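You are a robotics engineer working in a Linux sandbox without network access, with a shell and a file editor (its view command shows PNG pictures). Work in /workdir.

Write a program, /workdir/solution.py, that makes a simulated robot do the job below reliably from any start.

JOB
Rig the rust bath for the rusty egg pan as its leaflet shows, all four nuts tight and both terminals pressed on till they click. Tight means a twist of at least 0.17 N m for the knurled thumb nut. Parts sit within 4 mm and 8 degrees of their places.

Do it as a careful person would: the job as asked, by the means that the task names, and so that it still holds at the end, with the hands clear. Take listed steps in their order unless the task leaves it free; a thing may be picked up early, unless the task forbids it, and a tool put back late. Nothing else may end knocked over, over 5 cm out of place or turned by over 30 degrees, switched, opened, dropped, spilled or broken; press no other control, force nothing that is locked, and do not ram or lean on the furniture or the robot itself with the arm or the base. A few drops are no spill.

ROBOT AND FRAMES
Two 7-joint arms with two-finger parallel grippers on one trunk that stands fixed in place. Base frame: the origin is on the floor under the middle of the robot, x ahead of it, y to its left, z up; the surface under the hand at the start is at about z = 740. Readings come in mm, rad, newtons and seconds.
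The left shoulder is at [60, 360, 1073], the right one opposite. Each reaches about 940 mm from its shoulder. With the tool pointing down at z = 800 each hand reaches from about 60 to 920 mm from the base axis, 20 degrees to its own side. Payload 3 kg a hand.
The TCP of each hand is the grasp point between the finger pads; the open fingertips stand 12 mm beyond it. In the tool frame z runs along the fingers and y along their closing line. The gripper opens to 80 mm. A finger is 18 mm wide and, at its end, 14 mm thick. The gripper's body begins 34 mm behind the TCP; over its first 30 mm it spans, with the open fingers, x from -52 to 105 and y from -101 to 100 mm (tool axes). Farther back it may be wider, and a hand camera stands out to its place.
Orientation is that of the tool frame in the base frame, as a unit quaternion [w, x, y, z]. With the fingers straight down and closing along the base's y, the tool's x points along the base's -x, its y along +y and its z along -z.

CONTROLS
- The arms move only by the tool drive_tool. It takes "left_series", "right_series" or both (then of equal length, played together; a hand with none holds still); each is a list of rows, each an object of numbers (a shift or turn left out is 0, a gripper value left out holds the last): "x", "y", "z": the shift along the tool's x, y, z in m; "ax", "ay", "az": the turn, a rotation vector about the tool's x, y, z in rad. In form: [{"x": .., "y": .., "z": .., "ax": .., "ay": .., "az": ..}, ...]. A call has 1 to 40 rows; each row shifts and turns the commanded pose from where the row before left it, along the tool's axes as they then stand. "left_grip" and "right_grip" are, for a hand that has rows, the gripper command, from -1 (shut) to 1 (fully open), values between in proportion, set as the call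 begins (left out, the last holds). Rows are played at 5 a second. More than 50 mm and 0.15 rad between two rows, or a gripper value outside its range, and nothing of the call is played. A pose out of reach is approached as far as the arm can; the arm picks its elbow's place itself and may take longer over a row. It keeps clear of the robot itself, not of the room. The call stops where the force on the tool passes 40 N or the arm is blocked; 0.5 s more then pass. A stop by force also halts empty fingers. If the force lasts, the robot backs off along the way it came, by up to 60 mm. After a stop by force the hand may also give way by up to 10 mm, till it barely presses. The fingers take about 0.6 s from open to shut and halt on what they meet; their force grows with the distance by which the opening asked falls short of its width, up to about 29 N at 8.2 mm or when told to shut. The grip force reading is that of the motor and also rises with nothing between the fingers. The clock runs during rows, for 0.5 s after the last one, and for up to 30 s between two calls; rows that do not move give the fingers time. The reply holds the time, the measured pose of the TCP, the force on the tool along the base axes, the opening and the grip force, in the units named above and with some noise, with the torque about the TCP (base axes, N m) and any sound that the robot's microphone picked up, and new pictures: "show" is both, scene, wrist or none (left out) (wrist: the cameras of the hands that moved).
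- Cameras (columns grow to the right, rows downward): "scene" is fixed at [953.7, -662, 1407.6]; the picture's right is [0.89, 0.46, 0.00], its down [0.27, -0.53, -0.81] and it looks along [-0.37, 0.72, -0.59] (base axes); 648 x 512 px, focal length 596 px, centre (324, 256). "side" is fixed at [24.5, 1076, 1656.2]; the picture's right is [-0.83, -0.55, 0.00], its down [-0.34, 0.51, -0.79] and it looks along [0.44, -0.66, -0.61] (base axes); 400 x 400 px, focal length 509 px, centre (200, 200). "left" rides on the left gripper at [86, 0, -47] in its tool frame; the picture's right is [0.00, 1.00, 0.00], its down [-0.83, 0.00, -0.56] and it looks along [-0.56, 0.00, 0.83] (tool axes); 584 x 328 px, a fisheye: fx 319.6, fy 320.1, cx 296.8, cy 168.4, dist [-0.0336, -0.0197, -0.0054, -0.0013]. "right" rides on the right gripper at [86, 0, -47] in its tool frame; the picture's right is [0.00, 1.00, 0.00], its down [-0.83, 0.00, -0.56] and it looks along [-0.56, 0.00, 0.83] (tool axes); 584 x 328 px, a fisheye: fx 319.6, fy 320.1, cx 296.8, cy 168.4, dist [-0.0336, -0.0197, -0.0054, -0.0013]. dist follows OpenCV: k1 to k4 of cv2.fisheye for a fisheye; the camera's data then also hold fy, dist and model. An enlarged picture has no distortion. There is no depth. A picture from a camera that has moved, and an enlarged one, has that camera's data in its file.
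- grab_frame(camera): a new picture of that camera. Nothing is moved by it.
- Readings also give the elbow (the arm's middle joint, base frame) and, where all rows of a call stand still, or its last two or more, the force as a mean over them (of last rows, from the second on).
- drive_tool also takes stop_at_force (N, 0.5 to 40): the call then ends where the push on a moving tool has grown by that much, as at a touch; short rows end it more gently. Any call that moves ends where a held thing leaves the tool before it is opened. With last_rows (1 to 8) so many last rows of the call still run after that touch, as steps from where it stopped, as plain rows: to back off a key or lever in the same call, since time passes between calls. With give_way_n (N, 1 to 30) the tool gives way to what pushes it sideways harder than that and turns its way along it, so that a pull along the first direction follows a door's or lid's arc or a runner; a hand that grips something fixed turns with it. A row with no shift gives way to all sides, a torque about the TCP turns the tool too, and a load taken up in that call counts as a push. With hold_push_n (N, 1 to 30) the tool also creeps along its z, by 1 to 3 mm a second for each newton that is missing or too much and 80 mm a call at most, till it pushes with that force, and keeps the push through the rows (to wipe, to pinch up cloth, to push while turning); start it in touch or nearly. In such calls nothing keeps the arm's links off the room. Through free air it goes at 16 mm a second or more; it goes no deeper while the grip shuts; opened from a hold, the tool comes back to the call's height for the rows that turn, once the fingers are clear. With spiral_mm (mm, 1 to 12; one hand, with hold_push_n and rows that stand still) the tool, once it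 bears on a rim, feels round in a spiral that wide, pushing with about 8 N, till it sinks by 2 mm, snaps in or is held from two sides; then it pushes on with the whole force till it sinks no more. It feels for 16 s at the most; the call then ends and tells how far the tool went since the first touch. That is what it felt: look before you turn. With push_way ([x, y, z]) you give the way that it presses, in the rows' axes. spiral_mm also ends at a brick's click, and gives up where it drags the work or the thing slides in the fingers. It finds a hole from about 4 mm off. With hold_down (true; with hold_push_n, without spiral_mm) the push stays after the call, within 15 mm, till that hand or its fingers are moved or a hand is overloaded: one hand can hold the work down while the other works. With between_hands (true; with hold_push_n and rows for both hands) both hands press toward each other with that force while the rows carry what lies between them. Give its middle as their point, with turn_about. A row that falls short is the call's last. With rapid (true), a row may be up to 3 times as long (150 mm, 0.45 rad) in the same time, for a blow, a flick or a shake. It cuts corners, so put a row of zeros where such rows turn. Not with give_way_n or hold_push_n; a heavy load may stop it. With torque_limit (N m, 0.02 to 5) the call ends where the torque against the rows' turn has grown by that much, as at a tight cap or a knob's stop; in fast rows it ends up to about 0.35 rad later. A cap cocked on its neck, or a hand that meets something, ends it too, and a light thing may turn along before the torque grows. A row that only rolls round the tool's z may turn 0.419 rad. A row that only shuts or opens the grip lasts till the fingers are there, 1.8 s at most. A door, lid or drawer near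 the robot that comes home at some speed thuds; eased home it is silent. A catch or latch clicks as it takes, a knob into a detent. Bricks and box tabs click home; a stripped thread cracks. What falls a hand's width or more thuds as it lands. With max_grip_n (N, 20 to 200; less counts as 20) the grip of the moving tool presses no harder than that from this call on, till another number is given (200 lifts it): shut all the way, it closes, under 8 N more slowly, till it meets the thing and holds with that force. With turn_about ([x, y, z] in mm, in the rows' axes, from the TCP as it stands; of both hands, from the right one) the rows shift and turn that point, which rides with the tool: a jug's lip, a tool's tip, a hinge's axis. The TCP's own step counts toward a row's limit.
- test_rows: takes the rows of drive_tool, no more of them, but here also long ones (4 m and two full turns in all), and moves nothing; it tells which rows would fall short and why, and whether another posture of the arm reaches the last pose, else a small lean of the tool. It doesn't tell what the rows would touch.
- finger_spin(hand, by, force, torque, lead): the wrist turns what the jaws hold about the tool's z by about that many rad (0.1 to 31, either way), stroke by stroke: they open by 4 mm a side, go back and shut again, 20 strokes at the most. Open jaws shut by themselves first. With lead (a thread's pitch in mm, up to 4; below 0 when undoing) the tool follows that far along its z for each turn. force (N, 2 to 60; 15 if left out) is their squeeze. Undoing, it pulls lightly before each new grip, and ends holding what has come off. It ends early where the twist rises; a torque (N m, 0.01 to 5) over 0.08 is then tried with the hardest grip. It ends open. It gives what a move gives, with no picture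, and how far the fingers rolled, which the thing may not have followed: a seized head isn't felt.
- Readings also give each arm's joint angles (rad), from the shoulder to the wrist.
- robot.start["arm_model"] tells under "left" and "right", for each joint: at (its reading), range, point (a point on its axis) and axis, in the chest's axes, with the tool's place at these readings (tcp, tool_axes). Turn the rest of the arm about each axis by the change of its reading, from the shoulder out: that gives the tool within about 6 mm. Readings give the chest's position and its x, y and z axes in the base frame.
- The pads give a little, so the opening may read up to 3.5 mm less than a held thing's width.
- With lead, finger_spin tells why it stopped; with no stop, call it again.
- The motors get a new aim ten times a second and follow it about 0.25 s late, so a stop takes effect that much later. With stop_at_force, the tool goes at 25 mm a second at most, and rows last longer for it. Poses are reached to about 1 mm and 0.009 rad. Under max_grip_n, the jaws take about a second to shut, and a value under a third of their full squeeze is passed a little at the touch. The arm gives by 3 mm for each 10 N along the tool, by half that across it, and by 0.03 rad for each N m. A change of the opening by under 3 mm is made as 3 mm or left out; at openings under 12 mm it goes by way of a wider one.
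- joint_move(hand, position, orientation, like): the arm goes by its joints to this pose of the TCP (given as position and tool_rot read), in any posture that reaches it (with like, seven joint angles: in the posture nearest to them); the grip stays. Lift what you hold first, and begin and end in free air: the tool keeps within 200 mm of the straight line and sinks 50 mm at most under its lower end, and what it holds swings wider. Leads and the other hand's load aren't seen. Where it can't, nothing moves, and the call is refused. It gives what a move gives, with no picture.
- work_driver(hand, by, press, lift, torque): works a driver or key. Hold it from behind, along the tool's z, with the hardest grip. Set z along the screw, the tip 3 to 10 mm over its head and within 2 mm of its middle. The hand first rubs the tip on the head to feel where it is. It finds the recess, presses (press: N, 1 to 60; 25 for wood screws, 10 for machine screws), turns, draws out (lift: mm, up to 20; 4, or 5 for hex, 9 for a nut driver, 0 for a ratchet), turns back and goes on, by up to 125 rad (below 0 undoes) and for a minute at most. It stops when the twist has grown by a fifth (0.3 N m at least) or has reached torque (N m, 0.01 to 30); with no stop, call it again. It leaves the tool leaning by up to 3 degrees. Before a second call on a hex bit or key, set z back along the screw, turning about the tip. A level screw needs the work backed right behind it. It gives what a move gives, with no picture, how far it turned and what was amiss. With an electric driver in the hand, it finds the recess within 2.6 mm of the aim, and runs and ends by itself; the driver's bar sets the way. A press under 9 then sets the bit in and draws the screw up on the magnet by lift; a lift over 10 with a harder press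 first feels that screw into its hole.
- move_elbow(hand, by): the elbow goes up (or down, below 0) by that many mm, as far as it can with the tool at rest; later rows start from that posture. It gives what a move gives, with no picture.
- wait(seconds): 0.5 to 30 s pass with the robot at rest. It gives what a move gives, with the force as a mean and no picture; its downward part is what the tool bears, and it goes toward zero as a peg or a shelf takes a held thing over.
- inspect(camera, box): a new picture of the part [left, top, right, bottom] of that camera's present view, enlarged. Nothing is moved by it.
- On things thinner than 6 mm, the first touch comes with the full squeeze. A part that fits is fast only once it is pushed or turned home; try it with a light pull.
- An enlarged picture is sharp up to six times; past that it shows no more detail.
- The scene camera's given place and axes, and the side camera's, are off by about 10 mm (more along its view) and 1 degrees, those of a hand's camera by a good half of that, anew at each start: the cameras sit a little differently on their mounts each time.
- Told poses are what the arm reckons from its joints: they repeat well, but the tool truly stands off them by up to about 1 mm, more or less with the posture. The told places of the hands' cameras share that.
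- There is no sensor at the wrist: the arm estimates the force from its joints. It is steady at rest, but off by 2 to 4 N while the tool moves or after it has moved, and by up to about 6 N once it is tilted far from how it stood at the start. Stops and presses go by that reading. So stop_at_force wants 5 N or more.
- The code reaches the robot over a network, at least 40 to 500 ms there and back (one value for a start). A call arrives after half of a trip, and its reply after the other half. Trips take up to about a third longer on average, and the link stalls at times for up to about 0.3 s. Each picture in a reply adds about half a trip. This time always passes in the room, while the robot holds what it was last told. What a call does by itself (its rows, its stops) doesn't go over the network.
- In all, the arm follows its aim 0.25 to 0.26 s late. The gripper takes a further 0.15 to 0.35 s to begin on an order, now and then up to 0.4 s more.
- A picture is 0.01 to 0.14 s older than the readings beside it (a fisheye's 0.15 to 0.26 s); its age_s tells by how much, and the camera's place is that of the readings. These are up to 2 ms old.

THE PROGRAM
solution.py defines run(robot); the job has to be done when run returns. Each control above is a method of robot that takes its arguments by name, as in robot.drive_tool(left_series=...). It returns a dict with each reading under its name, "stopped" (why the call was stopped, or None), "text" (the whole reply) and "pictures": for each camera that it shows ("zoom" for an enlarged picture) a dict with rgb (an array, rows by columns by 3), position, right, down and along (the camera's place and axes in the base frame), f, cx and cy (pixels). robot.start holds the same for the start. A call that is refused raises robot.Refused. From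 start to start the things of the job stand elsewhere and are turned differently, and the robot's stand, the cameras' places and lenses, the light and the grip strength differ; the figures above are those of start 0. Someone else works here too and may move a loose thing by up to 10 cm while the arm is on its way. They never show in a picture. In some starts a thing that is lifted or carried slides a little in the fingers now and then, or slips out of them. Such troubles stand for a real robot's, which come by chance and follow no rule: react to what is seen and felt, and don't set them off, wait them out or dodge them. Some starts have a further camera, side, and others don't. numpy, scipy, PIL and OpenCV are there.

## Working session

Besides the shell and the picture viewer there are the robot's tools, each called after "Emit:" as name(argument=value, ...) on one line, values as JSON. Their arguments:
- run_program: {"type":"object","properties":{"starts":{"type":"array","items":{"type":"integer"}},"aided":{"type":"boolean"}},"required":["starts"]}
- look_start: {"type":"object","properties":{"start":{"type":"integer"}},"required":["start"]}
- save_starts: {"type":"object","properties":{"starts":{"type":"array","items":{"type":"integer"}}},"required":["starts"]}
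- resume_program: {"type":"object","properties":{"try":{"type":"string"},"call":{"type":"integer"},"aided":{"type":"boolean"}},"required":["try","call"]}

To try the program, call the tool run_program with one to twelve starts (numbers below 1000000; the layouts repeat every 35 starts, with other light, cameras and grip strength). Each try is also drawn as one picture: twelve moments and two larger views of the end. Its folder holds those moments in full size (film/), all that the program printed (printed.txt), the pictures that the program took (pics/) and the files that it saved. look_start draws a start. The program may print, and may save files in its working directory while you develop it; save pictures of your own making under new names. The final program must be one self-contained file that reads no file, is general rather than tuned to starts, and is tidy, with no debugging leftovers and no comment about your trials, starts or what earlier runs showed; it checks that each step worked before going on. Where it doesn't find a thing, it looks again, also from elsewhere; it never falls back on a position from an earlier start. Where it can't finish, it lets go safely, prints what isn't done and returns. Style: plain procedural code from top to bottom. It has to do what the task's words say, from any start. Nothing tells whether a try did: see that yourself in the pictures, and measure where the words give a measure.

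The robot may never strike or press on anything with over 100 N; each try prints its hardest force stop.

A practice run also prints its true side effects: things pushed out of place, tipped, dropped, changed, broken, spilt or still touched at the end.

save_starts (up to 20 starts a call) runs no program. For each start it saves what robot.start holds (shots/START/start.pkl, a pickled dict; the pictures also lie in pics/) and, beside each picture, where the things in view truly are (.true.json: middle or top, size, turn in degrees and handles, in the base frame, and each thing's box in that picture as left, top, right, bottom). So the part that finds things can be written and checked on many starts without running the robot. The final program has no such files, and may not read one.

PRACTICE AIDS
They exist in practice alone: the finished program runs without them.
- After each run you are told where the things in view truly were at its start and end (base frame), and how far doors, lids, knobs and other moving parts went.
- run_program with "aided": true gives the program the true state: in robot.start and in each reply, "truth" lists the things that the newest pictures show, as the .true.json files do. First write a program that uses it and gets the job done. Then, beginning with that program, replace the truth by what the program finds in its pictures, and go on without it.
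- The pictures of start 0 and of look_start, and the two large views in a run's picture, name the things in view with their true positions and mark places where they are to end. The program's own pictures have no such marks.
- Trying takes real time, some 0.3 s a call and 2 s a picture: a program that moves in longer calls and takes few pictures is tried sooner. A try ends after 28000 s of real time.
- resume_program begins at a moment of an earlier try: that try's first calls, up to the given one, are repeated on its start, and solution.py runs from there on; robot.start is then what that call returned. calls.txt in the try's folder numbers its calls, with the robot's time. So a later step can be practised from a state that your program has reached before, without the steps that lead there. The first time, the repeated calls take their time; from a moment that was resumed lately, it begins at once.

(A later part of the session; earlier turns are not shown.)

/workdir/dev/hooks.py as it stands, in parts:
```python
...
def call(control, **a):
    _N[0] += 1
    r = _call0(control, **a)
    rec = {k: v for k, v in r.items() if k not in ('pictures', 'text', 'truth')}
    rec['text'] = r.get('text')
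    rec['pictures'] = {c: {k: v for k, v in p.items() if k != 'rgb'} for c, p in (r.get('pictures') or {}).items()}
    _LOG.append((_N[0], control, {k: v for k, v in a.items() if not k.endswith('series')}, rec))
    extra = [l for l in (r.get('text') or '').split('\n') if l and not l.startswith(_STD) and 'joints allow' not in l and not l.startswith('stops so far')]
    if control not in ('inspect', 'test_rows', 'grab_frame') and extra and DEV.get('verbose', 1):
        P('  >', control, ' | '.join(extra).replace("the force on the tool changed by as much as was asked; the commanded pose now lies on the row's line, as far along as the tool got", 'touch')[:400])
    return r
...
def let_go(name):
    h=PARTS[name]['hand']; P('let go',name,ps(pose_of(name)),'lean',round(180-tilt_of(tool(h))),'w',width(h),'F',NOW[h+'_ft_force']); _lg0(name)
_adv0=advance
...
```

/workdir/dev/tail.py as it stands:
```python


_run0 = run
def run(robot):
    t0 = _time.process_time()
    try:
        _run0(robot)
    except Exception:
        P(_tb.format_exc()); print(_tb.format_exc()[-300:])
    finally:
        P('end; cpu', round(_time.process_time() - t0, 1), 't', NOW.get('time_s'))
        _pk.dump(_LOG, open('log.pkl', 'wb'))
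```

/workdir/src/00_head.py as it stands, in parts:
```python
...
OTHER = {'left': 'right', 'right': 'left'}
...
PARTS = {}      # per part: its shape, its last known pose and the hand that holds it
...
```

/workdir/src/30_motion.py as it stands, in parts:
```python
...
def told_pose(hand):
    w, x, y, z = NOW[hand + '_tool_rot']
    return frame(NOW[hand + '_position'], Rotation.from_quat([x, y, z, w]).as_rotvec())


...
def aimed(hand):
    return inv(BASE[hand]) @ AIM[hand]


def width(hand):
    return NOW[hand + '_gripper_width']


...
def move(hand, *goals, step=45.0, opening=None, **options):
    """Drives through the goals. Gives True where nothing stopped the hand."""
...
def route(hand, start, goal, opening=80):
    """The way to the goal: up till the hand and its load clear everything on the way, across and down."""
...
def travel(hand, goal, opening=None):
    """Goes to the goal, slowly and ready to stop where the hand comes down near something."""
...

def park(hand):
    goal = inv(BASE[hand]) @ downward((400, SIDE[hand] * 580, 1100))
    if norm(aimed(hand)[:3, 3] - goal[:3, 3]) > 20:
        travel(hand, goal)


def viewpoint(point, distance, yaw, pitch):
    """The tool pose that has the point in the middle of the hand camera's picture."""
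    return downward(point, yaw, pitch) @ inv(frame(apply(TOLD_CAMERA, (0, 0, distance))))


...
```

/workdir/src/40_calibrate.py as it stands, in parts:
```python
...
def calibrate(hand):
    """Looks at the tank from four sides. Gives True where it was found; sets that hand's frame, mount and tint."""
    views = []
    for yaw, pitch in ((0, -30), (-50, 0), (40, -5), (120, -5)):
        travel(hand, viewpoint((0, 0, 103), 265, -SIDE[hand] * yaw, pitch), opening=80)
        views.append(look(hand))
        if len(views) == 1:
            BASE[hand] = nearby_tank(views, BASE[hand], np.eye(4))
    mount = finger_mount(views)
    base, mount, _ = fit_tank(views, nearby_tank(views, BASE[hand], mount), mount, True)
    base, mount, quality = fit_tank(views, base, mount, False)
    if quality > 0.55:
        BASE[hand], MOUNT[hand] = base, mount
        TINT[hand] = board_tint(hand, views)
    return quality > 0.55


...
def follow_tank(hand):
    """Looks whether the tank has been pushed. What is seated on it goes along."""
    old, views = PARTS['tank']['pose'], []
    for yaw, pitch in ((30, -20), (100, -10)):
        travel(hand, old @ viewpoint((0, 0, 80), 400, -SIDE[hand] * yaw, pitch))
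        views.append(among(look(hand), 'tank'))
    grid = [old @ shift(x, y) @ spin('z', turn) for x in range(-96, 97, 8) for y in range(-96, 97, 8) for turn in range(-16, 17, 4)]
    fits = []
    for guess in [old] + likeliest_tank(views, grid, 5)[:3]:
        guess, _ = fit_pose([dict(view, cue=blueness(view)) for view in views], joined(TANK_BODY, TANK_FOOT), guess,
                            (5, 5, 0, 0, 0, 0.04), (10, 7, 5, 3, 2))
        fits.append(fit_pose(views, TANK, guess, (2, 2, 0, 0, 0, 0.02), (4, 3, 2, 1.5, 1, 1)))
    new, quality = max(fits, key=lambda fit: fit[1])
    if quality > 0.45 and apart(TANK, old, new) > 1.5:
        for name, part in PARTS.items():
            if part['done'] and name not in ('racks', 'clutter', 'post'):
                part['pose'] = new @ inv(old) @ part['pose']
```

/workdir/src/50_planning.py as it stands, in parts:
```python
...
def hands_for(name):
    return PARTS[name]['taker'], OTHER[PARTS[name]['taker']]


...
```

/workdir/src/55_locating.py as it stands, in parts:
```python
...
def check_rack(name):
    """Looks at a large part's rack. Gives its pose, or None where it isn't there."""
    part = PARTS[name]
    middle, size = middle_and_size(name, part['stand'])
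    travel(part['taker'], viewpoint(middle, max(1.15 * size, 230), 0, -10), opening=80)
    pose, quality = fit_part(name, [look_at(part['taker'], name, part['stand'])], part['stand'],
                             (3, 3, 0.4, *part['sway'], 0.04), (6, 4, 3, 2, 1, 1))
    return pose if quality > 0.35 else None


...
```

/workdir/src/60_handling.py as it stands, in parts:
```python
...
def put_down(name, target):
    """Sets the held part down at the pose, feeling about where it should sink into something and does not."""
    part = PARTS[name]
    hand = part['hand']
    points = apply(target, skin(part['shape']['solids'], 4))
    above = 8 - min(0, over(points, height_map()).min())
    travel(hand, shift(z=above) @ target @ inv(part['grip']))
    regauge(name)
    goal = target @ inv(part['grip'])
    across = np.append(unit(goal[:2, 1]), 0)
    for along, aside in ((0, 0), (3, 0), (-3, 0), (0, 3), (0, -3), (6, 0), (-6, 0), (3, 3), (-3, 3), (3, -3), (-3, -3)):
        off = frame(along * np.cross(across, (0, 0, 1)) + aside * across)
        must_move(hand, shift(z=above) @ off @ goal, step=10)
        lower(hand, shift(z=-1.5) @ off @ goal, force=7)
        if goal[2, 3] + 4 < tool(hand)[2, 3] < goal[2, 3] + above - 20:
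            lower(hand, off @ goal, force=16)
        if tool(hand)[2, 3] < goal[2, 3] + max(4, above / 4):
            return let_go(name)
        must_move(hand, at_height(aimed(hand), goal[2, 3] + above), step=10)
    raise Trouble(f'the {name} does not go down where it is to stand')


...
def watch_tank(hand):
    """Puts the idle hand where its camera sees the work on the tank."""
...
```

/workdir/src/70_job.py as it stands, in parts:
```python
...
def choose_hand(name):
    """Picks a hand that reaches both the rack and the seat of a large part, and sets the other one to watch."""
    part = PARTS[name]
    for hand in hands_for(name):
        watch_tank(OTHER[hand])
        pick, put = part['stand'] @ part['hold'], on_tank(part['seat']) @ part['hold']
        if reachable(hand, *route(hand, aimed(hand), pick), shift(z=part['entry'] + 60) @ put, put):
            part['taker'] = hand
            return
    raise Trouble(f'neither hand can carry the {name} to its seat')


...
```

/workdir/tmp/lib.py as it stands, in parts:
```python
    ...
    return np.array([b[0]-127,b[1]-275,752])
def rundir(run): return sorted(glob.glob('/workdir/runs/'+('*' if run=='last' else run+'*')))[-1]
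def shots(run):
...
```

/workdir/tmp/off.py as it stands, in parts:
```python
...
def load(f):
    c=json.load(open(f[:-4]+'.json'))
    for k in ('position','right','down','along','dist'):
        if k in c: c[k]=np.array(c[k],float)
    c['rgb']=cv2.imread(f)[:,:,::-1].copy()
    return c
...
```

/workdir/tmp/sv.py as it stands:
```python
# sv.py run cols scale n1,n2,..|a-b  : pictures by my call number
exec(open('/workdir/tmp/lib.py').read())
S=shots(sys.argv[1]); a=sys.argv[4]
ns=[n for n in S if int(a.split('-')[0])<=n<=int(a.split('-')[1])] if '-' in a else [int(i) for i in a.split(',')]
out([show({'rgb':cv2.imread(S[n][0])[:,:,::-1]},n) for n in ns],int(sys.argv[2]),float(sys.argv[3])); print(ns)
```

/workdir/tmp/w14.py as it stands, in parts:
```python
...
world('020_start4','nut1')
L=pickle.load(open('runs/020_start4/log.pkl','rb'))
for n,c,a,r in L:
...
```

Emit:
run_program(starts=[0,30])

```text
start 0: the program ran to its end; ended at 191 s after 138 calls; force stops 0; side effects: none; picture: runs/022_start0/film.png
truly, at the start (base frame, mm): plastic screen middle [708.0, 105.0, 814.0], turned -90.0 degrees; plastic screen middle [763.0, 105.0, 814.0], turned -90.0 degrees; steel anode middle [595.0, -80.0, 825.0], turned -90.0 degrees; steel anode middle [595.0, -135.0, 825.0], turned -90.0 degrees; steel anode middle [595.0, -190.0, 825.0], turned -90.0 degrees; steel anode middle [595.0, -245.0, 825.0], turned -90.0 degrees; rusty egg pan middle [700.0, -120.0, 840.0], turned -90.0 degrees; wooden bridge middle [687.0, 380.0, 772.0], turned -90.0 degrees; short copper link middle [480.0, 380.0, 767.0], turned -90.0 degrees; short copper link middle [528.0, 380.0, 767.0], turned -90.0 degrees; long copper link middle [576.0, 380.0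, 767.0], turned -90.0 degrees; copper terminal link middle [624.0, 380.0, 775.0], turned -90.0 degrees; stem thermometer middle [740.0, -43.0, 764.0], turned 96.0 degrees; knurled thumb nut middle [506.0, -169.0, 760.0], turned 155.0 degrees; knurled thumb nut middle [679.0, 64.0, 760.0], turned 8.0 degrees; knurled thumb nut middle [768.0, -119.0, 760.0], turned 79.0 degrees
truly, at the end (base frame, mm): plastic screen middle [527.0, 106.0, 828.0], turned -90.0 degrees; plastic screen middle [594.0, 105.0, 828.0], turned -90.0 degrees; steel anode middle [595.0, -80.0, 825.0], turned -90.0 degrees; steel anode middle [595.0, -135.0, 825.0], turned -90.0 degrees; steel anode middle [595.0, -190.0, 825.0], turned -90.0 degrees; steel anode middle [595.0, -245.0, 825.0], turned -90.0 degrees; rusty egg pan middle [560.0, 105.0, 854.0], turned -90.0 degrees; wooden bridge middle [687.0, 380.0, 772.0], turned -90.0 degrees; short copper link middle [480.0, 380.0, 767.0], turned -90.0 degrees; short copper link middle [528.0, 380.0, 767.0], turned -90.0 degrees; long copper link middle [576.0, 380.0, 767.0], turned -90.0 degrees; copper terminal link middle [624.0, 380.0, 775.0], turned -90.0 degrees; stem thermometer middle [740.0, -43.0, 764.0], turned 96.0 degrees; knurled thumb nut middle [506.0, -169.0, 760.0], turned 155.0 degrees; knurled thumb nut middle [679.0, 64.0, 760.0], turned 8.0 degrees; knurled thumb nut middle [768.0, -119.0, 760.0], turned 79.0 degrees
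Trying again: the left hand was stopped on its way.
Trying again: neither hand can carry the anode 1 to its seat.
Trying again: neither hand can carry the anode 1 to its seat.
Trying again: neither hand can carry the anode 1 to its seat.
Trying again: neither hand can carry the anode 1 to its seat.
Trying again: neither hand can carry the anode 1 to its seat.
Trying again: neither hand can carry the anode 1 to its seat.
Stopping: the anode 1 could not be fitted.
Not done: anode 1, anode 2, anode 3, anode 4, bridge, thermometer, short link 1, short link 2, long link, terminal link, nut 1, nut 2, nut 3, nut 4, black cap, red cap

start 30: the program ran to its end; ended at 33 s after 12 calls; force stops 0; side effects: none; picture: runs/022_start30/film.png
truly, at the start (base frame, mm): plastic screen middle [708.0, 205.0, 814.0], turned -90.0 degrees; plastic screen middle [763.0, 205.0, 814.0], turned -90.0 degrees; steel anode middle [595.0, 20.0, 825.0], turned -90.0 degrees; steel anode middle [595.0, -35.0, 825.0], turned -90.0 degrees; steel anode middle [595.0, -90.0, 825.0], turned -90.0 degrees; steel anode middle [595.0, -145.0, 825.0], turned -90.0 degrees; rusty egg pan middle [700.0, -20.0, 840.0], turned -90.0 degrees; wooden bridge middle [687.0, 480.0, 772.0], turned -90.0 degrees; short copper link middle [480.0, 480.0, 767.0], turned -90.0 degrees; short copper link middle [528.0, 480.0, 767.0], turned -90.0 degrees; long copper link middle [576.0, 480.0, 767.0], turned -90.0 degrees; copper terminal link middle [624.0, 480.0, 775.0], turned -90.0 degrees; stem thermometer middle [743.0, -85.0, 764.0], turned 35.0 degrees; knurled thumb nut middle [510.0, 50.0, 760.0], turned 74.0 degrees; knurled thumb nut middle [740.0, -17.0, 760.0], turned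 86.0 degrees; knurled thumb nut middle [659.0, -81.0, 760.0], turned 159.0 degrees
truly, at the end (base frame, mm): plastic screen middle [708.0, 205.0, 814.0], turned -90.0 degrees; plastic screen middle [763.0, 205.0, 814.0], turned -90.0 degrees; steel anode middle [595.0, 20.0, 825.0], turned -90.0 degrees; steel anode middle [595.0, -35.0, 825.0], turned -90.0 degrees; steel anode middle [595.0, -90.0, 825.0], turned -90.0 degrees; steel anode middle [595.0, -145.0, 825.0], turned -90.0 degrees; rusty egg pan middle [700.0, -20.0, 840.0], turned -90.0 degrees; wooden bridge middle [687.0, 480.0, 772.0], turned -90.0 degrees; short copper link middle [480.0, 480.0, 767.0], turned -90.0 degrees; short copper link middle [528.0, 480.0, 767.0], turned -90.0 degrees; long copper link middle [576.0, 480.0, 767.0], turned -90.0 degrees; copper terminal link middle [624.0, 480.0, 775.0], turned -90.0 degrees; stem thermometer middle [743.0, -85.0, 764.0], turned 35.0 degrees; knurled thumb nut middle [510.0, 50.0, 760.0], turned 74.0 degrees; knurled thumb nut middle [740.0, -17.0, 760.0], turned 86.0 degrees; knurled thumb nut middle [659.0, -81.0, 760.0], turned 159.0 degrees
Stopping: the right hand was stopped on its way.
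Not done: pan, screen 1, screen 2, anode 1, anode 2, anode 3, anode 4, bridge, thermometer, short link 1, short link 2, long link, terminal link, nut 1, nut 2, nut 3, nut 4, black cap, red cap
```

```bash
cd /workdir && cat > tmp/tx.py <<'E'
# tx.py RUN a b : positions and odd texts of calls
import pickle,sys,glob
d=sorted(glob.glob('/workdir/runs/'+sys.argv[1]+'*'))[-1]
for n,c,a,r in pickle.load(open(d+'/log.pkl','rb')):
    if int(sys.argv[2])<=n<=int(sys.argv[3]) and c!='inspect':
        t=[l for l in (r.get('text') or '').split('\n') if not l.startswith(('time_s','left_','right_','chest','stops so')) and 'joints allow' not in l]
        h=sys.argv[4] if len(sys.argv)>4 else None
        print(n,c[:6],{k:round(v,2) if isinstance(v,float) else v for k,v in a.items()},*([r.get(h+k) for k in ('_position','_ft_force','_gripper_width')] if h else [r.get('left_position'),r.get('right_position')]),' | '.join(t).replace("the force on the tool changed by as much as was asked; the commanded pose now lies on the row's line, as far along as the tool got",'touch')[:230])
E
python3 tmp/tx.py 022_start30 1 12; cut -c1-200 runs/022_start0/log.txt | head -60;  python3 tmp/tx.py 022_start0 112 122
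```

```text
1 drive_ {} [458.5, 296.8, 1042.9] [399.3, -580.4, 1100.1] 
2 drive_ {'left_grip': 1.0} [593.6, 201.0, 1035.0] [399.7, -580.3, 1099.6] 
4 drive_ {'left_grip': 1.0} [521.4, 160.2, 1027.5] [399.7, -580.6, 1099.8] 
6 drive_ {'left_grip': 1.0} [525.5, 239.6, 1031.7] [399.7, -580.5, 1099.8] 
8 drive_ {'left_grip': 1.0} [585.7, 249.8, 1031.8] [399.8, -580.5, 1099.8] 
10 drive_ {} [399.7, 580.4, 1100.7] [399.7, -580.5, 1099.8] 
11 drive_ {'right_grip': 1.0} [399.2, 579.6, 1100.3] [572.4, 127.0, 1042.8] right hand out of reach, approached as far as the arm can: row 18 (row 18: the arm is stretched; short by 39.0 mm and 0.017 rad)
12 drive_ {} [399.3, 579.5, 1100.3] [402.0, -580.5, 1102.0] 
[11]   > drive_tool right hand out of reach, approached as far as the arm can: row 16 (row 16: the arm is stretched; short by 11.0 mm and 0.0 rad)
[18] --- advance pan t 37.7
[23] check_rack: pan q=0.69 [ 139.9 -224.2    3.1] [0.1 0.4 0.1] d=[-0.1  0.8  0.1] [0.1 0.4 0.1]
[25] take: pan q=0.69 [ 139.9 -224.2    3.1] [0.1 0.4 0.1] d=[ 0.  -0.1  0. ] [ 0. -0.  0.]
[31] gauge: pan q=0.68 [-0.8 -0.3 79.5] [ 0.1 -0.1  0.2] d=[0.4 0.2 0.2] [-0.  -0.2 -0. ] [ 0.2 -0.4 -0.1] [ 0.   0.  -0.1] [-0.8 -0.3 -0.6] [ 0.   0.  -0.1]
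[36] gauge: pan q=0.66 [-1.4 -0.  16.7] [0.1 0.4 0.2] d=[-0.6  0.  -0.3] [ 0.1  0.5 -0. ] [-0.2 -0.3 -0.5] [0. 0. 0.] [-0.8 -0.4 -0.5] [ 0.   0.  -0.1]
[36] let go pan [-1.3  0.2 17.2] [0.1 0.4 0.2] lean 0 w 16.8 F [0.3, 0.6, 5.2]
[40] seat_part: pan q=0.65 [-1.2  0.1 16.8] [0.1 0.4 0.1] d=[-1.2  0.1 -0.2] [0.1 0.4 0.1] [-0.2 -0.2 -0.3] [ 0.   0.  -0.1] [-0.7 -0.5 -0.7] [ 0.   0.  -0.1]
[40] === checkpoint pan t 68.7
[40] --- advance screen 1 t 68.7
[45] check_rack: screen 1 q=0.93 [150.4  -1.7   0.1] [-0.  -1.3 -0. ] d=[ 2.4 -1.7  0.1] [-0.  -1.3 -0. ]
[47] take: screen 1 q=0.77 [149.8  -0.5   0.1] [-0.  -1.6  0.1] d=[-0.6  1.2 -0. ] [-0.  -0.4  0.1]
[53] gauge: screen 1 q=0.70 [-33.8  -2.1 133.7] [0.  0.3 0.2] d=[-1.5 -0.3 -0.7] [ 0.3  0.  -0.2] [ 0.1 -0.6 -0.1] [ 0.   0.  -0.1] [ 0.5 -0.9 -0.1] [ 0.   0.  -0.1]
[58] gauge: screen 1 q=0.40 [-32.1  -6.   13.6] [-1.8  0.1 -0.1] d=[-1.7 -0.3  3. ] [ 0.  -1.8  0.1] [ 0.6 -1.   0.2] [ 0.  0. -0.] [ 0.5 -0.9 -0. ] [ 0.   0.  -0.1]
[61] gauge: screen 1 q=0.72 [-33.4  -0.5 125.8] [0.1 0.2 0.2] d=[ 1.8  0.1 -2.9] [-0.1  1.9 -0.1] [-0.  -0.8  0.1] [ 0.   0.  -0.1] [ 0.5 -0.8 -0.1] [ 0.   0.  -0.1]
[66] gauge: screen 1 q=0.51 [-31.6   1.2  13.3] [ 0.  -0.2  0.1] d=[ 0.7 -0.2  1.2] [ 0.  -0.1  0. ] [ 0.1  0.2 -0. ] [ 0.  0. -0.] [ 0.4 -0.9 -0. ] [ 0.   0.  -0.1]
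[66] let go screen 1 [-31.8   0.9  13.4] [ 0.  -0.2  0.1] lean 0 w 3.1 F [-1.6, 0.9, 7.5]
[70] seat_part: screen 1 q=0.71 [-32.6   0.4  14.3] [ 0.  -0.1  0.1] d=[0.4 0.4 0.3] [ 0.  -0.1  0.1] [ 0.2 -1.  -0. ] [ 0.  0. -0.] [ 0.4 -0.9 -0.1] [ 0.   0.  -0.1]
[70] === checkpoint screen1 t 113.7
[70] --- advance screen 2 t 113.7
[73] check_rack: screen 2 q=0.88 [205.   -2.1  -0.2] [-0.  -1.3 -0.1] d=[ 2.  -2.1 -0.2] [-0.  -1.3 -0.1]
[75] take: screen 2 q=0.68 [204.9  -1.2  -0.2] [-0.  -1.6  0.1] d=[-0.1  0.9 -0. ] [-0.  -0.3  0.2]
[78]   > drive_tool stopped in row 5 (left hand): the held thing left the tool; the commanded pose is now the measured one
[78] TROUBLE the left hand was stopped on its way
[80] --- advance screen 2 t 130.0
[83] check_rack: screen 2 q=0.86 [205.4   2.1  -0.1] [-0.  -1.8  0. ] d=[ 2.4  2.1 -0.1] [-0.  -1.8  0. ]
[85] take: screen 2 q=0.86 [205.1   3.3  -0.2] [-0.  -2.1  0.2] d=[-0.2  1.2 -0. ] [-0.  -0.3  0.2]
[91] gauge: screen 2 q=0.47 [ 32.3  -0.5 132.8] [ 0.1  0.4 -0. ] d=[-0.7 -0.2 -0.1] [ 0.2  0.2 -0.1] [ 0.2 -0.3 -0.1] [ 0.  0. -0.] [ 0.5 -0.8 -0.3] [ 0.   0.  -0.1]
[96] gauge: screen 2 q=0.51 [34.6 -1.4 12.3] [-0.2 -0.1 -0.1] d=[0.  0.  1.9] [-0.1 -0.2  0. ] [ 0.4 -0.6  0.3] [ 0.   0.  -0.1] [ 0.4 -0.8 -0.1] [ 0.   0.  -0.1]
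[96] let go screen 2 [34.2 -0.8 12. ] [-0.2 -0.1 -0. ] lean 0 w 3.1 F [-1.5, -0.5, 4.4]
[100] seat_part: screen 2 q=0.83 [33.6  0.5 14. ] [ 0.2 -0.   0.1] d=[ 0.6  0.5 -0. ] [ 0.2 -0.   0.1] [ 0.4 -0.4 -0. ] [ 0.  0. -0.] [ 0.5 -1.  -0.1] [ 0.   0.  -0.1]
[100] === checkpoint screen2 t 158.8
[100] --- advance anode 1 t 158.8
[104] TROUBLE neither hand can carry the anode 1 to its seat
[106] --- advance anode 1 t 164.4
[110] TROUBLE neither hand can carry the anode 1 to its seat
[112] --- advance anode 1 t 168.3
[116] TROUBLE neither hand can carry the anode 1 to its seat
[118] --- advance anode 1 t 172.3
[122] TROUBLE neither hand can carry the anode 1 to its seat
[124] --- advance anode 1 t 176.4
[128] TROUBLE neither hand can carry the anode 1 to its seat
[130] --- advance anode 1 t 180.3
[134] TROUBLE neither hand can carry the anode 1 to its seat
[138] end; cpu 14.7 t 190.8
112 drive_ {} [453.8, 328.0, 1135.2] [454.5, -117.1, 1175.1] 
113 test_r {} None None right hand would fall short: row 7, 8 (row 7: the arm is stretched; short by 11.0 mm and 0.0 rad; another posture of the arm reaches the last pose)
114 test_r {} None None every row is in reach
115 drive_ {'right_grip': 1.0} [453.9, 328.1, 1135.1] [455.3, -117.1, 1135.0] 
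116 test_r {} None None left hand would fall short: row 4 (row 4: the arm would meet the other arm; short by 18.0 mm and 0.052 rad; another posture of the arm reaches the last pose)
117 drive_ {'right_grip': 1.0} [453.8, 328.0, 1135.2] [455.2, -117.2, 1135.0] 
118 drive_ {} [453.8, 328.0, 1135.2] [454.6, -117.4, 1175.2] 
119 test_r {} None None right hand would fall short: row 7, 8 (row 7: the arm is stretched; short by 11.0 mm and 0.0 rad; another posture of the arm reaches the last pose)
120 test_r {} None None every row is in reach
121 drive_ {'right_grip': 1.0} [453.9, 328.0, 1135.2] [455.3, -117.2, 1134.7] 
122 test_r {} None None left hand would fall short: row 4 (row 4: the arm would meet the other arm; short by 18.0 mm and 0.052 rad; another posture of the arm reaches the last pose)
```

```bash
cd /workdir && cat > tmp/ed.py <<'E'
def sub(p,*pairs):
    import glob
    p=glob.glob('/workdir/'+p+'*')[0]
    s=open(p).read()
    for a,b in pairs:
        assert a in s,(p,a)
        s=s.replace(a,b)
    open(p,'w').write(s)
def between(p,a,b,new):
    import glob
    p=glob.glob('/workdir/'+p+'*')[0]
    s=open(p).read(); i=s.index(a); j=s.index(b,i+1) if b else len(s)
    open(p,'w').write(s[:i]+new+s[j:])
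E
python3 - <<'E'
exec(open('/workdir/tmp/ed.py').read())
sub('src/30',("def park(hand):",'''def approach(hand, goal, opening=None):
    """Goes as near to a viewpoint as the arm can."""
    move(hand, *route(hand, aimed(hand), goal), opening=opening)


def park(hand):'''))
sub('src/40',("travel(hand, viewpoint((0, 0, 103)","approach(hand, viewpoint((0, 0, 103)"),("travel(hand, old @ viewpoint","approach(hand, old @ viewpoint"))
sub('src/55',("travel(part['taker'], viewpoint(middle","approach(part['taker'], viewpoint(middle"))
sub('src/70',("""    for hand in hands_for(name):
        watch_tank(OTHER[hand])
""","""    for hand, make_way in zip(hands_for(name), (watch_tank, park)):
        make_way(OTHER[hand])
"""),("part['entry'] + 60","part['entry'] + 35"),(", and sets the other one to watch",""))
sub('src/60',("""@ inv(part['grip']))
        for force in forces:""","""@ inv(part['grip']))
        if not part['small']:
            watch_tank(OTHER[hand])
        for force in forces:"""))
E
./build.py dev ovq=0.3
```

```text
(no output)
```

Emit:
run_program(starts=[0,30])

```text
start 0: the program ran to its end; ended at 1778 s after 730 calls; force stops 0; side effects: rb black is still touched; picture: runs/023_start0/film.png
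truly, at the start (base frame, mm): plastic screen middle [708.0, 105.0, 814.0], turned -90.0 degrees; plastic screen middle [763.0, 105.0, 814.0], turned -90.0 degrees; steel anode middle [595.0, -80.0, 825.0], turned -90.0 degrees; steel anode middle [595.0, -135.0, 825.0], turned -90.0 degrees; steel anode middle [595.0, -190.0, 825.0], turned -90.0 degrees; steel anode middle [595.0, -245.0, 825.0], turned -90.0 degrees; rusty egg pan middle [700.0, -120.0, 840.0], turned -90.0 degrees; wooden bridge middle [687.0, 380.0, 772.0], turned -90.0 degrees; short copper link middle [480.0, 380.0, 767.0], turned -90.0 degrees; short copper link middle [528.0, 380.0, 767.0], turned -90.0 degrees; long copper link middle [576.0, 380.0, 767.0], turned -90.0 degrees; copper terminal link middle [624.0, 380.0, 775.0], turned -90.0 degrees; stem thermometer middle [740.0, -43.0, 764.0], turned 96.0 degrees; knurled thumb nut middle [506.0, -169.0, 760.0], turned 155.0 degrees; knurled thumb nut middle [679.0, 64.0, 760.0], turned 8.0 degrees; knurled thumb nut middle [768.0, -119.0, 760.0], turned 79.0 degrees
truly, at the end (base frame, mm): plastic screen middle [527.0, 105.0, 828.0], turned -90.0 degrees; plastic screen middle [593.0, 106.0, 828.0], turned -90.0 degrees; steel anode middle [618.0, 195.0, 839.0], turned -94.0 degrees; steel anode middle [502.0, 195.0, 839.0], turned -95.0 degrees; steel anode middle [618.0, 15.0, 839.0], turned -95.0 degrees; steel anode middle [502.0, 15.0, 839.0], turned -95.0 degrees; rusty egg pan middle [560.0, 105.0, 854.0], turned -90.0 degrees; wooden bridge middle [560.0, 105.0, 878.0], turned -90.0 degrees; short copper link middle [561.0, 195.0, 899.0], turned 0.0 degrees; short copper link middle [559.0, 16.0, 899.0], turned 0.0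 degrees; long copper link middle [619.0, 105.0, 902.0], turned -90.0 degrees; copper terminal link middle [502.0, 106.0, 910.0], turned -91.0 degrees; stem thermometer middle [561.0, 47.0, 856.0], turned 114.0 degrees; knurled thumb nut middle [502.0, 195.0, 912.0], turned 142.0 degrees; knurled thumb nut middle [618.0, 15.0, 912.0], turned -152.0 degrees; knurled thumb nut middle [618.0, 195.0, 912.0], turned 121.0 degrees
Trying again: the right hand was stopped on its way.
Trying again: the right hand cannot get at the nut 3.
Trying again: the black cap does not go down onto its seat.
Stopping: the black cap does not go down where it is to stand.
Not done: black cap, red cap

start 30: the program ran to its end; ended at 2290 s after 1035 calls; force stops 0; side effects: none; picture: runs/023_start30/film.png
truly, at the start (base frame, mm): plastic screen middle [708.0, 205.0, 814.0], turned -90.0 degrees; plastic screen middle [763.0, 205.0, 814.0], turned -90.0 degrees; steel anode middle [595.0, 20.0, 825.0], turned -90.0 degrees; steel anode middle [595.0, -35.0, 825.0], turned -90.0 degrees; steel anode middle [595.0, -90.0, 825.0], turned -90.0 degrees; steel anode middle [595.0, -145.0, 825.0], turned -90.0 degrees; rusty egg pan middle [700.0, -20.0, 840.0], turned -90.0 degrees; wooden bridge middle [687.0, 480.0, 772.0], turned -90.0 degrees; short copper link middle [480.0, 480.0, 767.0], turned -90.0 degrees; short copper link middle [528.0, 480.0, 767.0], turned -90.0 degrees; long copper link middle [576.0, 480.0, 767.0], turned -90.0 degrees; copper terminal link middle [624.0, 480.0, 775.0], turned -90.0 degrees; stem thermometer middle [743.0, -85.0, 764.0], turned 35.0 degrees; knurled thumb nut middle [510.0, 50.0, 760.0], turned 74.0 degrees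; knurled thumb nut middle [740.0, -17.0, 760.0], turned 86.0 degrees; knurled thumb nut middle [659.0, -81.0, 760.0], turned 159.0 degrees
truly, at the end (base frame, mm): plastic screen middle [526.0, 205.0, 828.0], turned -90.0 degrees; plastic screen middle [593.0, 205.0, 828.0], turned -90.0 degrees; steel anode middle [618.0, 295.0, 839.0], turned -94.0 degrees; steel anode middle [502.0, 295.0, 839.0], turned -95.0 degrees; steel anode middle [618.0, 115.0, 839.0], turned -95.0 degrees; steel anode middle [502.0, 115.0, 839.0], turned -94.0 degrees; rusty egg pan middle [560.0, 205.0, 854.0], turned -90.0 degrees; wooden bridge middle [560.0, 205.0, 878.0], turned -90.0 degrees; short copper link middle [561.0, 296.0, 899.0], turned 0.0 degrees; short copper link middle [559.0, 116.0, 899.0], turned 0.0 degrees; long copper link middle [618.0, 205.0, 902.0], turned -90.0 degrees; copper terminal link middle [502.0, 205.0, 910.0], turned -90.0 degrees; stem thermometer middle [560.0, 146.0, 856.0], turned 165.0 degrees; knurled thumb nut middle [502.0, 295.0, 912.0], turned 17.0 degrees; knurled thumb nut middle [502.0, 115.0, 912.0], turned 105.0 degrees; knurled thumb nut middle [618.0, 295.0, 912.0], turned -145.0 degrees
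Trying again: the right hand was stopped on its way.
Trying again: the right hand was stopped on its way.
Trying again: the black cap is no longer where it was.
Trying again: the right hand cannot get at the black cap.
Trying again: the right hand was stopped on its way.
Trying again: the black cap was not found.
Trying again: the black cap was not found.
Trying again: the black cap was not found.
Stopping: the black cap could not be fitted.
Not done: black cap, red cap
```

```bash
cd /workdir; cat > tmp/v.sh <<'E'
#!/bin/bash
# v.sh RUN from [to] [extra grep -v]
awk -F'[][]' -v a=$2 -v b=${3:-99999} '$2>=a && $2<=b || $2==""' /workdir/runs/$1*/log.txt | grep -v -E -e refined -e '===' -e "${4:-zzz}" | sed -E 's/ +/ /g; s/-0\. /0 /g; s/\. / /g; s/\.\]/]/g; s/\[ /[/g; s/ \]/]/g; s/drive_tool //' | cut -c1-${W:-130}
E
chmod +x tmp/v.sh; tmp/v.sh 023_start0 250 9999 'gauge|refit|take:|touch$|seat_part|finger_spin fingers rolled: 1[0-9]'
```

```text
[251] --- advance thermometer t 399.6
[257] search: thermometer cover=0.51 q=0.79 heart=[-49.8 -229.4 11.4] axis=[0.5 0.86 0] from=[-50 -230 12]
[268] PLAN thermometer right size 24 [22 -341 42] pick [-49.8 -229.4 15.4] [89.8 -156 0] lean 0 0 6.7s
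[278] let go thermometer [21.5 -340.5 41.4] [-62 73.7 61.6] lean 0 w 22.2 F [-0.1, 1.4, 2.8]
[280] --- advance thermometer t 438.6
[286] search: thermometer cover=0.37 q=0.71 heart=[34.9 -267.2 41.1] axis=[0.16 0.99 0] from=[35 -267 41]
[288] PLAN thermometer right size 24 [139 -335 4] pick [35.5 -263.5 47.6] [120 101.9 -32.2] lean 30 60 5.4s
[291] > the right forearm leant on something, up to 17 N
[292] > the right forearm leant on something, up to 25 N
[293] > stopped in row 4 (right hand): the held thing left the tool; the commanded pose is now the measured one
[293] TROUBLE the right hand was stopped on its way
[295] --- advance thermometer t 464.3
[301] search: thermometer cover=0.07 q=0.17 heart=[35.4 -252.4 105.3] axis=[0 0 1] from=[34 -267 41]
[328] sightings thermometer [79 -200 7] [-27 -266 10] [80 -411 10]
[328] sightings nut 1 [208 -226 5] [-54 -276 5] [116 -42 5] [83 -203 10] [-85 368 13] [-80 396 11] [-33 376 10]
[328] sightings black cap [80 -411 12]
[328] sightings red cap [208 -295 12]
[334] search: thermometer cover=0.34 q=0.24 heart=[80.9 -201.3 11.3] axis=[-0.66 0.21 -0.72] from=[79 -200 7]
[340] search: thermometer cover=0.54 q=0.63 heart=[-27.5 -269.2 12.7] axis=[0.5 0.87 0] from=[-27 -266 10]
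[343] PLAN thermometer right size 24 [139 -335 4] pick [-25.8 -266.2 22.1] [145.5 84.1 -25.7] lean 20 70 4.5s
[354] let go thermometer [139.1 -335.2 5.5] [0.1 0.1 150.2] lean 70 w 21.8 F [-0.5, 1.5, 1.3]
[356] --- advance thermometer t 593.7
[364] PLAN thermometer right size 24 seat pick [140.1 -334.5 88.3] [90.3 -155.7 0] lean 0 0 0.3s
[375] let go thermometer [-0.1 -59.6 64.8] [-0.1 -0.2 40.2] lean 1 w 22.2 F [0.8, 0.4, 7.5]
[378] --- advance short link 1 t 626.7
[383] check_rack: short link 1 q=0.90 [-81.8 275 13.9] [0 0 0.1] d=[-1.8 0 -0.1] [0 0 0.1]
[396] let go short link 1 [0.3 90.9 145.7] [0.2 0.2 90.1] lean 16 w 15.2 F [-1.7, -0.1, 8.3]
[400] --- advance short link 2 t 655.9
[403] check_rack: short link 2 q=0.89 [-33 275.1 13.9] [0 0 0.1] d=[-1 0.1 -0.1] [0 0 0.1]
[416] let go short link 2 [0.3 -89.9 145.7] [0.5 0.5 90.1] lean 15 w 15.2 F [-0.4, -0.6, 4.1]
[420] --- advance long link t 682.3
[423] check_rack: long link q=0.70 [13.6 276 14] [0 0 0.1] d=[-2.4 1 0] [0 0 0.1]
[436] let go long link [57.7 0.2 148.5] [0.2 -0.1 -0.1] lean 15 w 15.6 F [-0.5, -0.4, 5.1]
[440] --- advance terminal link t 708.2
[443] check_rack: terminal link q=0.64 [61.9 275.2 13.9] [0 0 -0] d=[-2.1 0.2 -0.1] [0 0 -0]
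[456] let go terminal link [-57.2 0.1 148.9] [-0.2 0.2 0.1] lean 15 w 15.6 F [0.0, -0.4, 7.1]
[460] --- advance nut 1 t 735.6
[467] search: nut 1 cover=0.86 q=0.71 heart=[207.8 -224.2 10.1] axis=[0 0 1] from=[208 -226 5]
[469] PLAN nut 1 right size 25.5 seat pick [207.8 -224.2 15.6] [-13 179.5 0] lean 0 0 0.3s
[483] > finger_spin fingers rolled: 4.8 | strokes: 5 | stopped: the twist at the wrist rose to the torque asked for
[483] let go nut 1 [58.2 89.7 153.6] [0.9 0 75.8] lean 1 w 37.4 F [1.4, 0.7, 2.3]
[486] --- advance nut 2 t 937.2
[492] search: nut 2 cover=0.92 q=0.74 heart=[-53.5 -278.8 10.2] axis=[0 0 1] from=[-54 -276 5]
[494] PLAN nut 2 right size 25.5 seat pick [-53.5 -278.8 15.7] [-80.7 160.9 0] lean 0 0 0.3s
[508] > finger_spin fingers rolled: 4.346 | strokes: 5 | stopped: the twist at the wrist rose to the torque asked for
[508] let go nut 2 [-57.6 88.8 153] [1.2 -1 96.9] lean 1 w 37.8 F [0.3, 1.8, 1.5]
[511] --- advance nut 3 t 1136.7
[517] search: nut 3 cover=0.90 q=0.73 heart=[119.3 -40.8 10] axis=[0 0 1] from=[116 -42 5]
[519] TROUBLE the right hand cannot get at the nut 3
[521] --- advance nut 3 t 1163.8
[527] search: nut 3 cover=0.92 q=0.73 heart=[119 -41.1 10.3] axis=[0 0 1] from=[119 -41 10]
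[529] PLAN nut 3 right size 25.5 [139 -335 72] pick [122.2 -42.1 19.7] [-172.2 26.8 30.4] lean 20 20 3.8s
[540] let go nut 3 [139.4 -335.2 72.4] [0.1 0.2 39.7] lean 19 w 25.4 F [-0.5, 0.4, 5.1]
[542] --- advance nut 3 t 1205.3
[550] PLAN nut 3 right size 25.5 seat pick [139 -334.6 87.9] [-115.3 138.2 0] lean 0 0 0.3s
[564] > finger_spin fingers rolled: 4.468 | strokes: 4 | stopped: the twist at the wrist rose to the torque asked for
[564] let go nut 3 [57.4 -92.2 153.3] [-0.2 0.5 67.4] lean 1 w 37.4 F [0.7, 0.9, 2.8]
[567] --- advance nut 4 t 1391.1
[573] search: nut 4 cover=0.86 q=0.77 heart=[83 -203.5 10.2] axis=[0 0 1] from=[83 -203 10]
[575] PLAN nut 4 right size 25.5 seat pick [83 -203.5 15.7] [-30.4 -177.4 0] lean 0 0 0.3s
[590] > finger_spin fingers rolled: 4.8 | strokes: 4 | stopped: the twist at the wrist rose to the torque asked for
[590] let go nut 4 [-58.8 -90.8 152.8] [0.9 -1.6 60.4] lean 1 w 37.4 F [1.0, 1.6, 1.6]
[593] --- advance black cap t 1584.1
[599] search: black cap cover=0.60 q=0.53 heart=[80.3 -409.6 7.4] axis=[-0.64 0.76 0] from=[80 -411 12]
[601] PLAN black cap right size 22 [-42 -237 8] pick [78.9 -410.8 17.2] [-58.4 159.9 5.3] lean 10 10 4.2s
[611] let go black cap [-41 -237 7.7] [-31.4 -86.2 -31.3] lean 10 w 22.2 F [0.8, 0.4, 3.4]
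[613] --- advance black cap t 1618.8
[619] search: black cap cover=0.77 q=0.53 heart=[-50.2 -230.9 8] axis=[0.76 -0.65 0] from=[-49 -230 8]
[622] PLAN black cap right size 25.6 [139 -335 72] pick [-47.9 -232.3 17.9] [-166.8 62.2 15.9] lean 10 80 3.9s
[632] let go black cap [140 -334.9 73] [-0.3 -0.1 150.1] lean 80 w 26.1 F [-0.9, 1.9, 1.8]
[634] --- advance black cap t 1658.9
[642] PLAN black cap right size 16.2 seat pick [139.8 -335.2 90.9] [-93.2 154 0] lean 0 0 0.3s
[662] follow_tank [0 0 0] [0 0 0]
[682] follow_tank [0 0 0] [0 0 0]
[682] TROUBLE the black cap does not go down onto its seat
[730] end; cpu 191.7 t 1778.2
```

```bash
cd /workdir && W=150 tmp/v.sh 023_start0 640 690; W=150 tmp/v.sh 023_start30 590 9999 'gauge|refit|touch$|seat_part|finger_spin fingers rolled: 1[0-9]' | tail -42;  python3 tmp/sv.py 023_start0 4 0.55 644,649,652,655,657,660,662,686
```

```text
[642] PLAN black cap right size 16.2 seat pick [139.8 -335.2 90.9] [-93.2 154 0] lean 0 0 0.3s
[644] take: black cap q=0.69 [140 -335.4 72.9] [0 0 -27.7] d=[0.1 -0.1 0] [0 0 -0]
[649] gauge: black cap q=0.31 [-0.5 0.8 199.5] [0.1 0 0.1] d=[-0.1 0 0] [0 -0.1 0] [-0.3 0.2 -0.3] [0 0 -0]
[649] refit: pan q=0.48 [-0.6 0.1 16.6] [0.3 0 0.3] d=[-0.1 0 0] [0 -0.1 0] [-0.3 0.2 -0.3] [0 0 -0]
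[651] > stopped in row 6 (right hand): touch
[652] gauge: black cap q=0.31 [0 -0.6 190.9] [0 0 0.1] d=[-0.2 -0.1 -0.1] [0 0 -0] [-0.2 0.2 -0.2] [0 0 0]
[654] gauge: black cap q=0.38 [0.2 -0.3 194.9] [-0.1 0 0.1] d=[0.1 0 0.2] [0 0.1 0] [0 0.5 -0.1] [0 0 0]
[654] refit: pan q=0.55 [-0.5 0.1 16.6] [0.3 0.1 0.3] d=[0 0 0] [0 0 0] [0 0.5 -0.1] [0 0 0]
[656] > stopped in row 6 (right hand): touch
[657] gauge: black cap q=0.44 [0.7 -1 190.5] [0.2 0.1 0.1] d=[0.2 0 0.1] [0 -0.3 0] [-0.1 0.4 -0.2] [0 0 0]
[662] follow_tank [0 0 0] [0 0 0]
[664] gauge: black cap q=0.30 [1 0.5 200] [-0.1 0 -0.2] d=[-0.4 0 -0.4] [0 0 -0] [-0.1 0 -0.3] [0 0 -0]
[664] refit: pan q=0.46 [-0.5 0.1 16.6] [0.3 0 0.3] d=[0 0 0] [0 0 -0] [-0.1 0 -0.3] [0 0 -0]
[666] > stopped in row 6 (right hand): touch
[667] gauge: black cap q=0.38 [0.7 0.2 194.7] [-0.1 -0.2 -0.1] d=[0 0 -0.1] [0 0 0] [-0.2 0.4 -0.1] [0 0 0]
[669] gauge: black cap q=0.35 [0.6 0.1 194.7] [-0.1 -0.2 -0.1] d=[0.2 0 0.1] [0 0 0] [-0.3 0.3 -0.1] [0 0 0]
[669] refit: pan q=0.43 [-0.5 0.1 16.6] [0.3 0.1 0.3] d=[0 0 -0] [0 0 0] [-0.3 0.3 -0.1] [0 0 0]
[671] > stopped in row 6 (right hand): touch
[672] gauge: black cap q=0.39 [1.3 -0.6 194.7] [0.1 -0.5 -0.1] d=[0.1 -0.1 0] [0 0 -0] [0 0.3 -0.2] [0 0 -0]
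[674] gauge: black cap q=0.40 [1.4 -0.4 194.9] [0.1 -0.6 -0.1] d=[-0.1 -0.1 -0.1] [0 0 -0] [-0.1 0.3 -0.2] [0 0 -0]
[674] refit: pan q=0.44 [-0.4 0.1 16.6] [0.3 0.1 0.3] d=[0 0 -0] [0 0 0] [-0.1 0.3 -0.2] [0 0 -0]
[676] > stopped in row 6 (right hand): touch
[677] gauge: black cap q=0.35 [0 0.4 194.6] [-0.1 -0.4 -0.1] d=[-0.2 0 -0.2] [0 0.1 0] [-0.1 0.4 -0.3] [0 0 -0]
[682] follow_tank [0 0 0] [0 0 0]
[682] TROUBLE the black cap does not go down onto its seat
[685] regauge: black cap q=0.52 [139.9 -335 80.2] [0.2 0 -27.5] d=[0.1 0 -0.1] [0 0 0]
[688] > stopped in row 4 (right hand): touch
[749] PLAN nut 4 right size 25.5 seat pick [138.9 -334.7 87.6] [-75.7 163.3 0] lean 0 0 0.3s
[751] take: nut 4 q=0.88 [139.2 -334.9 71.7] [0 0 49.7] d=[0.3 -0.2 0] [0 0 -0]
[763] > finger_spin fingers rolled: 4.014 | strokes: 4 | stopped: the twist at the wrist rose to the torque asked for
[763] let go nut 4 [-58.2 -90.7 153.4] [1.7 -1.3 101.8] lean 1 w 36.9 F [-1.9, -0.1, -0.2]
[766] --- advance black cap t 1827.2
[772] search: black cap cover=0.70 q=0.40 heart=[51.2 -402.8 13.5] axis=[0.36 0.07 -0.93] from=[51 -403 13]
[773] DRAG black cap [51.2 -402.8 40.7] [-90 155.9 0] lean 0 [28 0 0]
[775] TROUBLE the black cap is no longer where it was
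[777] --- advance black cap t 1855.6
[783] search: black cap cover=0.75 q=0.36 heart=[51.1 -402.1 12.1] axis=[0.37 0.12 -0.92] from=[51 -403 14]
[783] TROUBLE the right hand cannot get at the black cap
[785] --- advance black cap t 1873.8
[791] search: black cap cover=0.65 q=0.73 heart=[51.2 -403 7.7] axis=[0.28 -0.96 0] from=[51 -402 12]
[797] PLAN black cap right size 25.6 [140 -335 72] pick [52.4 -407.2 17.1] [-133.1 99.7 23.4] lean 20 70 4.3s
[799] take: black cap q=0.73 [48.7 -393.1 7.6] [81.1 -60.8 81.2] d=[0.7 -0.7 0] [0 0 0]
[807] let go black cap [139.6 -335.2 72.3] [-0.4 0.2 150.1] lean 70 w 26.0 F [1.7, 0.3, 7.0]
[809] --- advance black cap t 1913.9
[817] PLAN black cap right size 16.2 seat pick [139.1 -334.4 90.8] [-90.1 155.8 0] lean 0 0 0.3s
[819] take: black cap q=0.82 [139.4 -334.9 72.7] [0 0 -30] d=[0.3 -0.6 0] [0 0 -0.1]
[829] > heard: snap
[829] let go black cap [2.7 0.3 174.2] [0.4 -0.4 0.1] lean 1 w 16.1 F [-4.2, -5.3, 28.1]
[831] TROUBLE the right hand was stopped on its way
[833] --- advance black cap t 1952.2
[840] search: black cap cover=0.44 q=0.30 heart=[-0.1 2.9 193] axis=[0 -1 0] from=[3 0 185]
[866] sightings black cap
[866] sightings red cap [133 -433 -2]
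[896] sightings black cap
[896] sightings red cap [133 -435 -1]
[902] TROUBLE the black cap was not found
[904] --- advance black cap t 2070.9
[931] sightings black cap
[931] sightings red cap [133 -433 -1]
[961] sightings black cap
[961] sightings red cap [133 -434 -1]
[967] TROUBLE the black cap was not found
[969] --- advance black cap t 2176.8
[996] sightings black cap
[996] sightings red cap [133 -433 -2]
[1026] sightings black cap
[1026] sightings red cap [133 -435 -3]
[1032] TROUBLE the black cap was not found
[1035] end; cpu 289.6 t 2289.8Traceback (most recent call last):
  File "/workdir/tmp/sv.py", line 5, in <module>
    out([show({'rgb':cv2.imread(S[n][0])[:,:,::-1]},n) for n in ns],int(sys.argv[2]),float(sys.argv[3])); print(ns)
                                ~^^^
KeyError: 655
```

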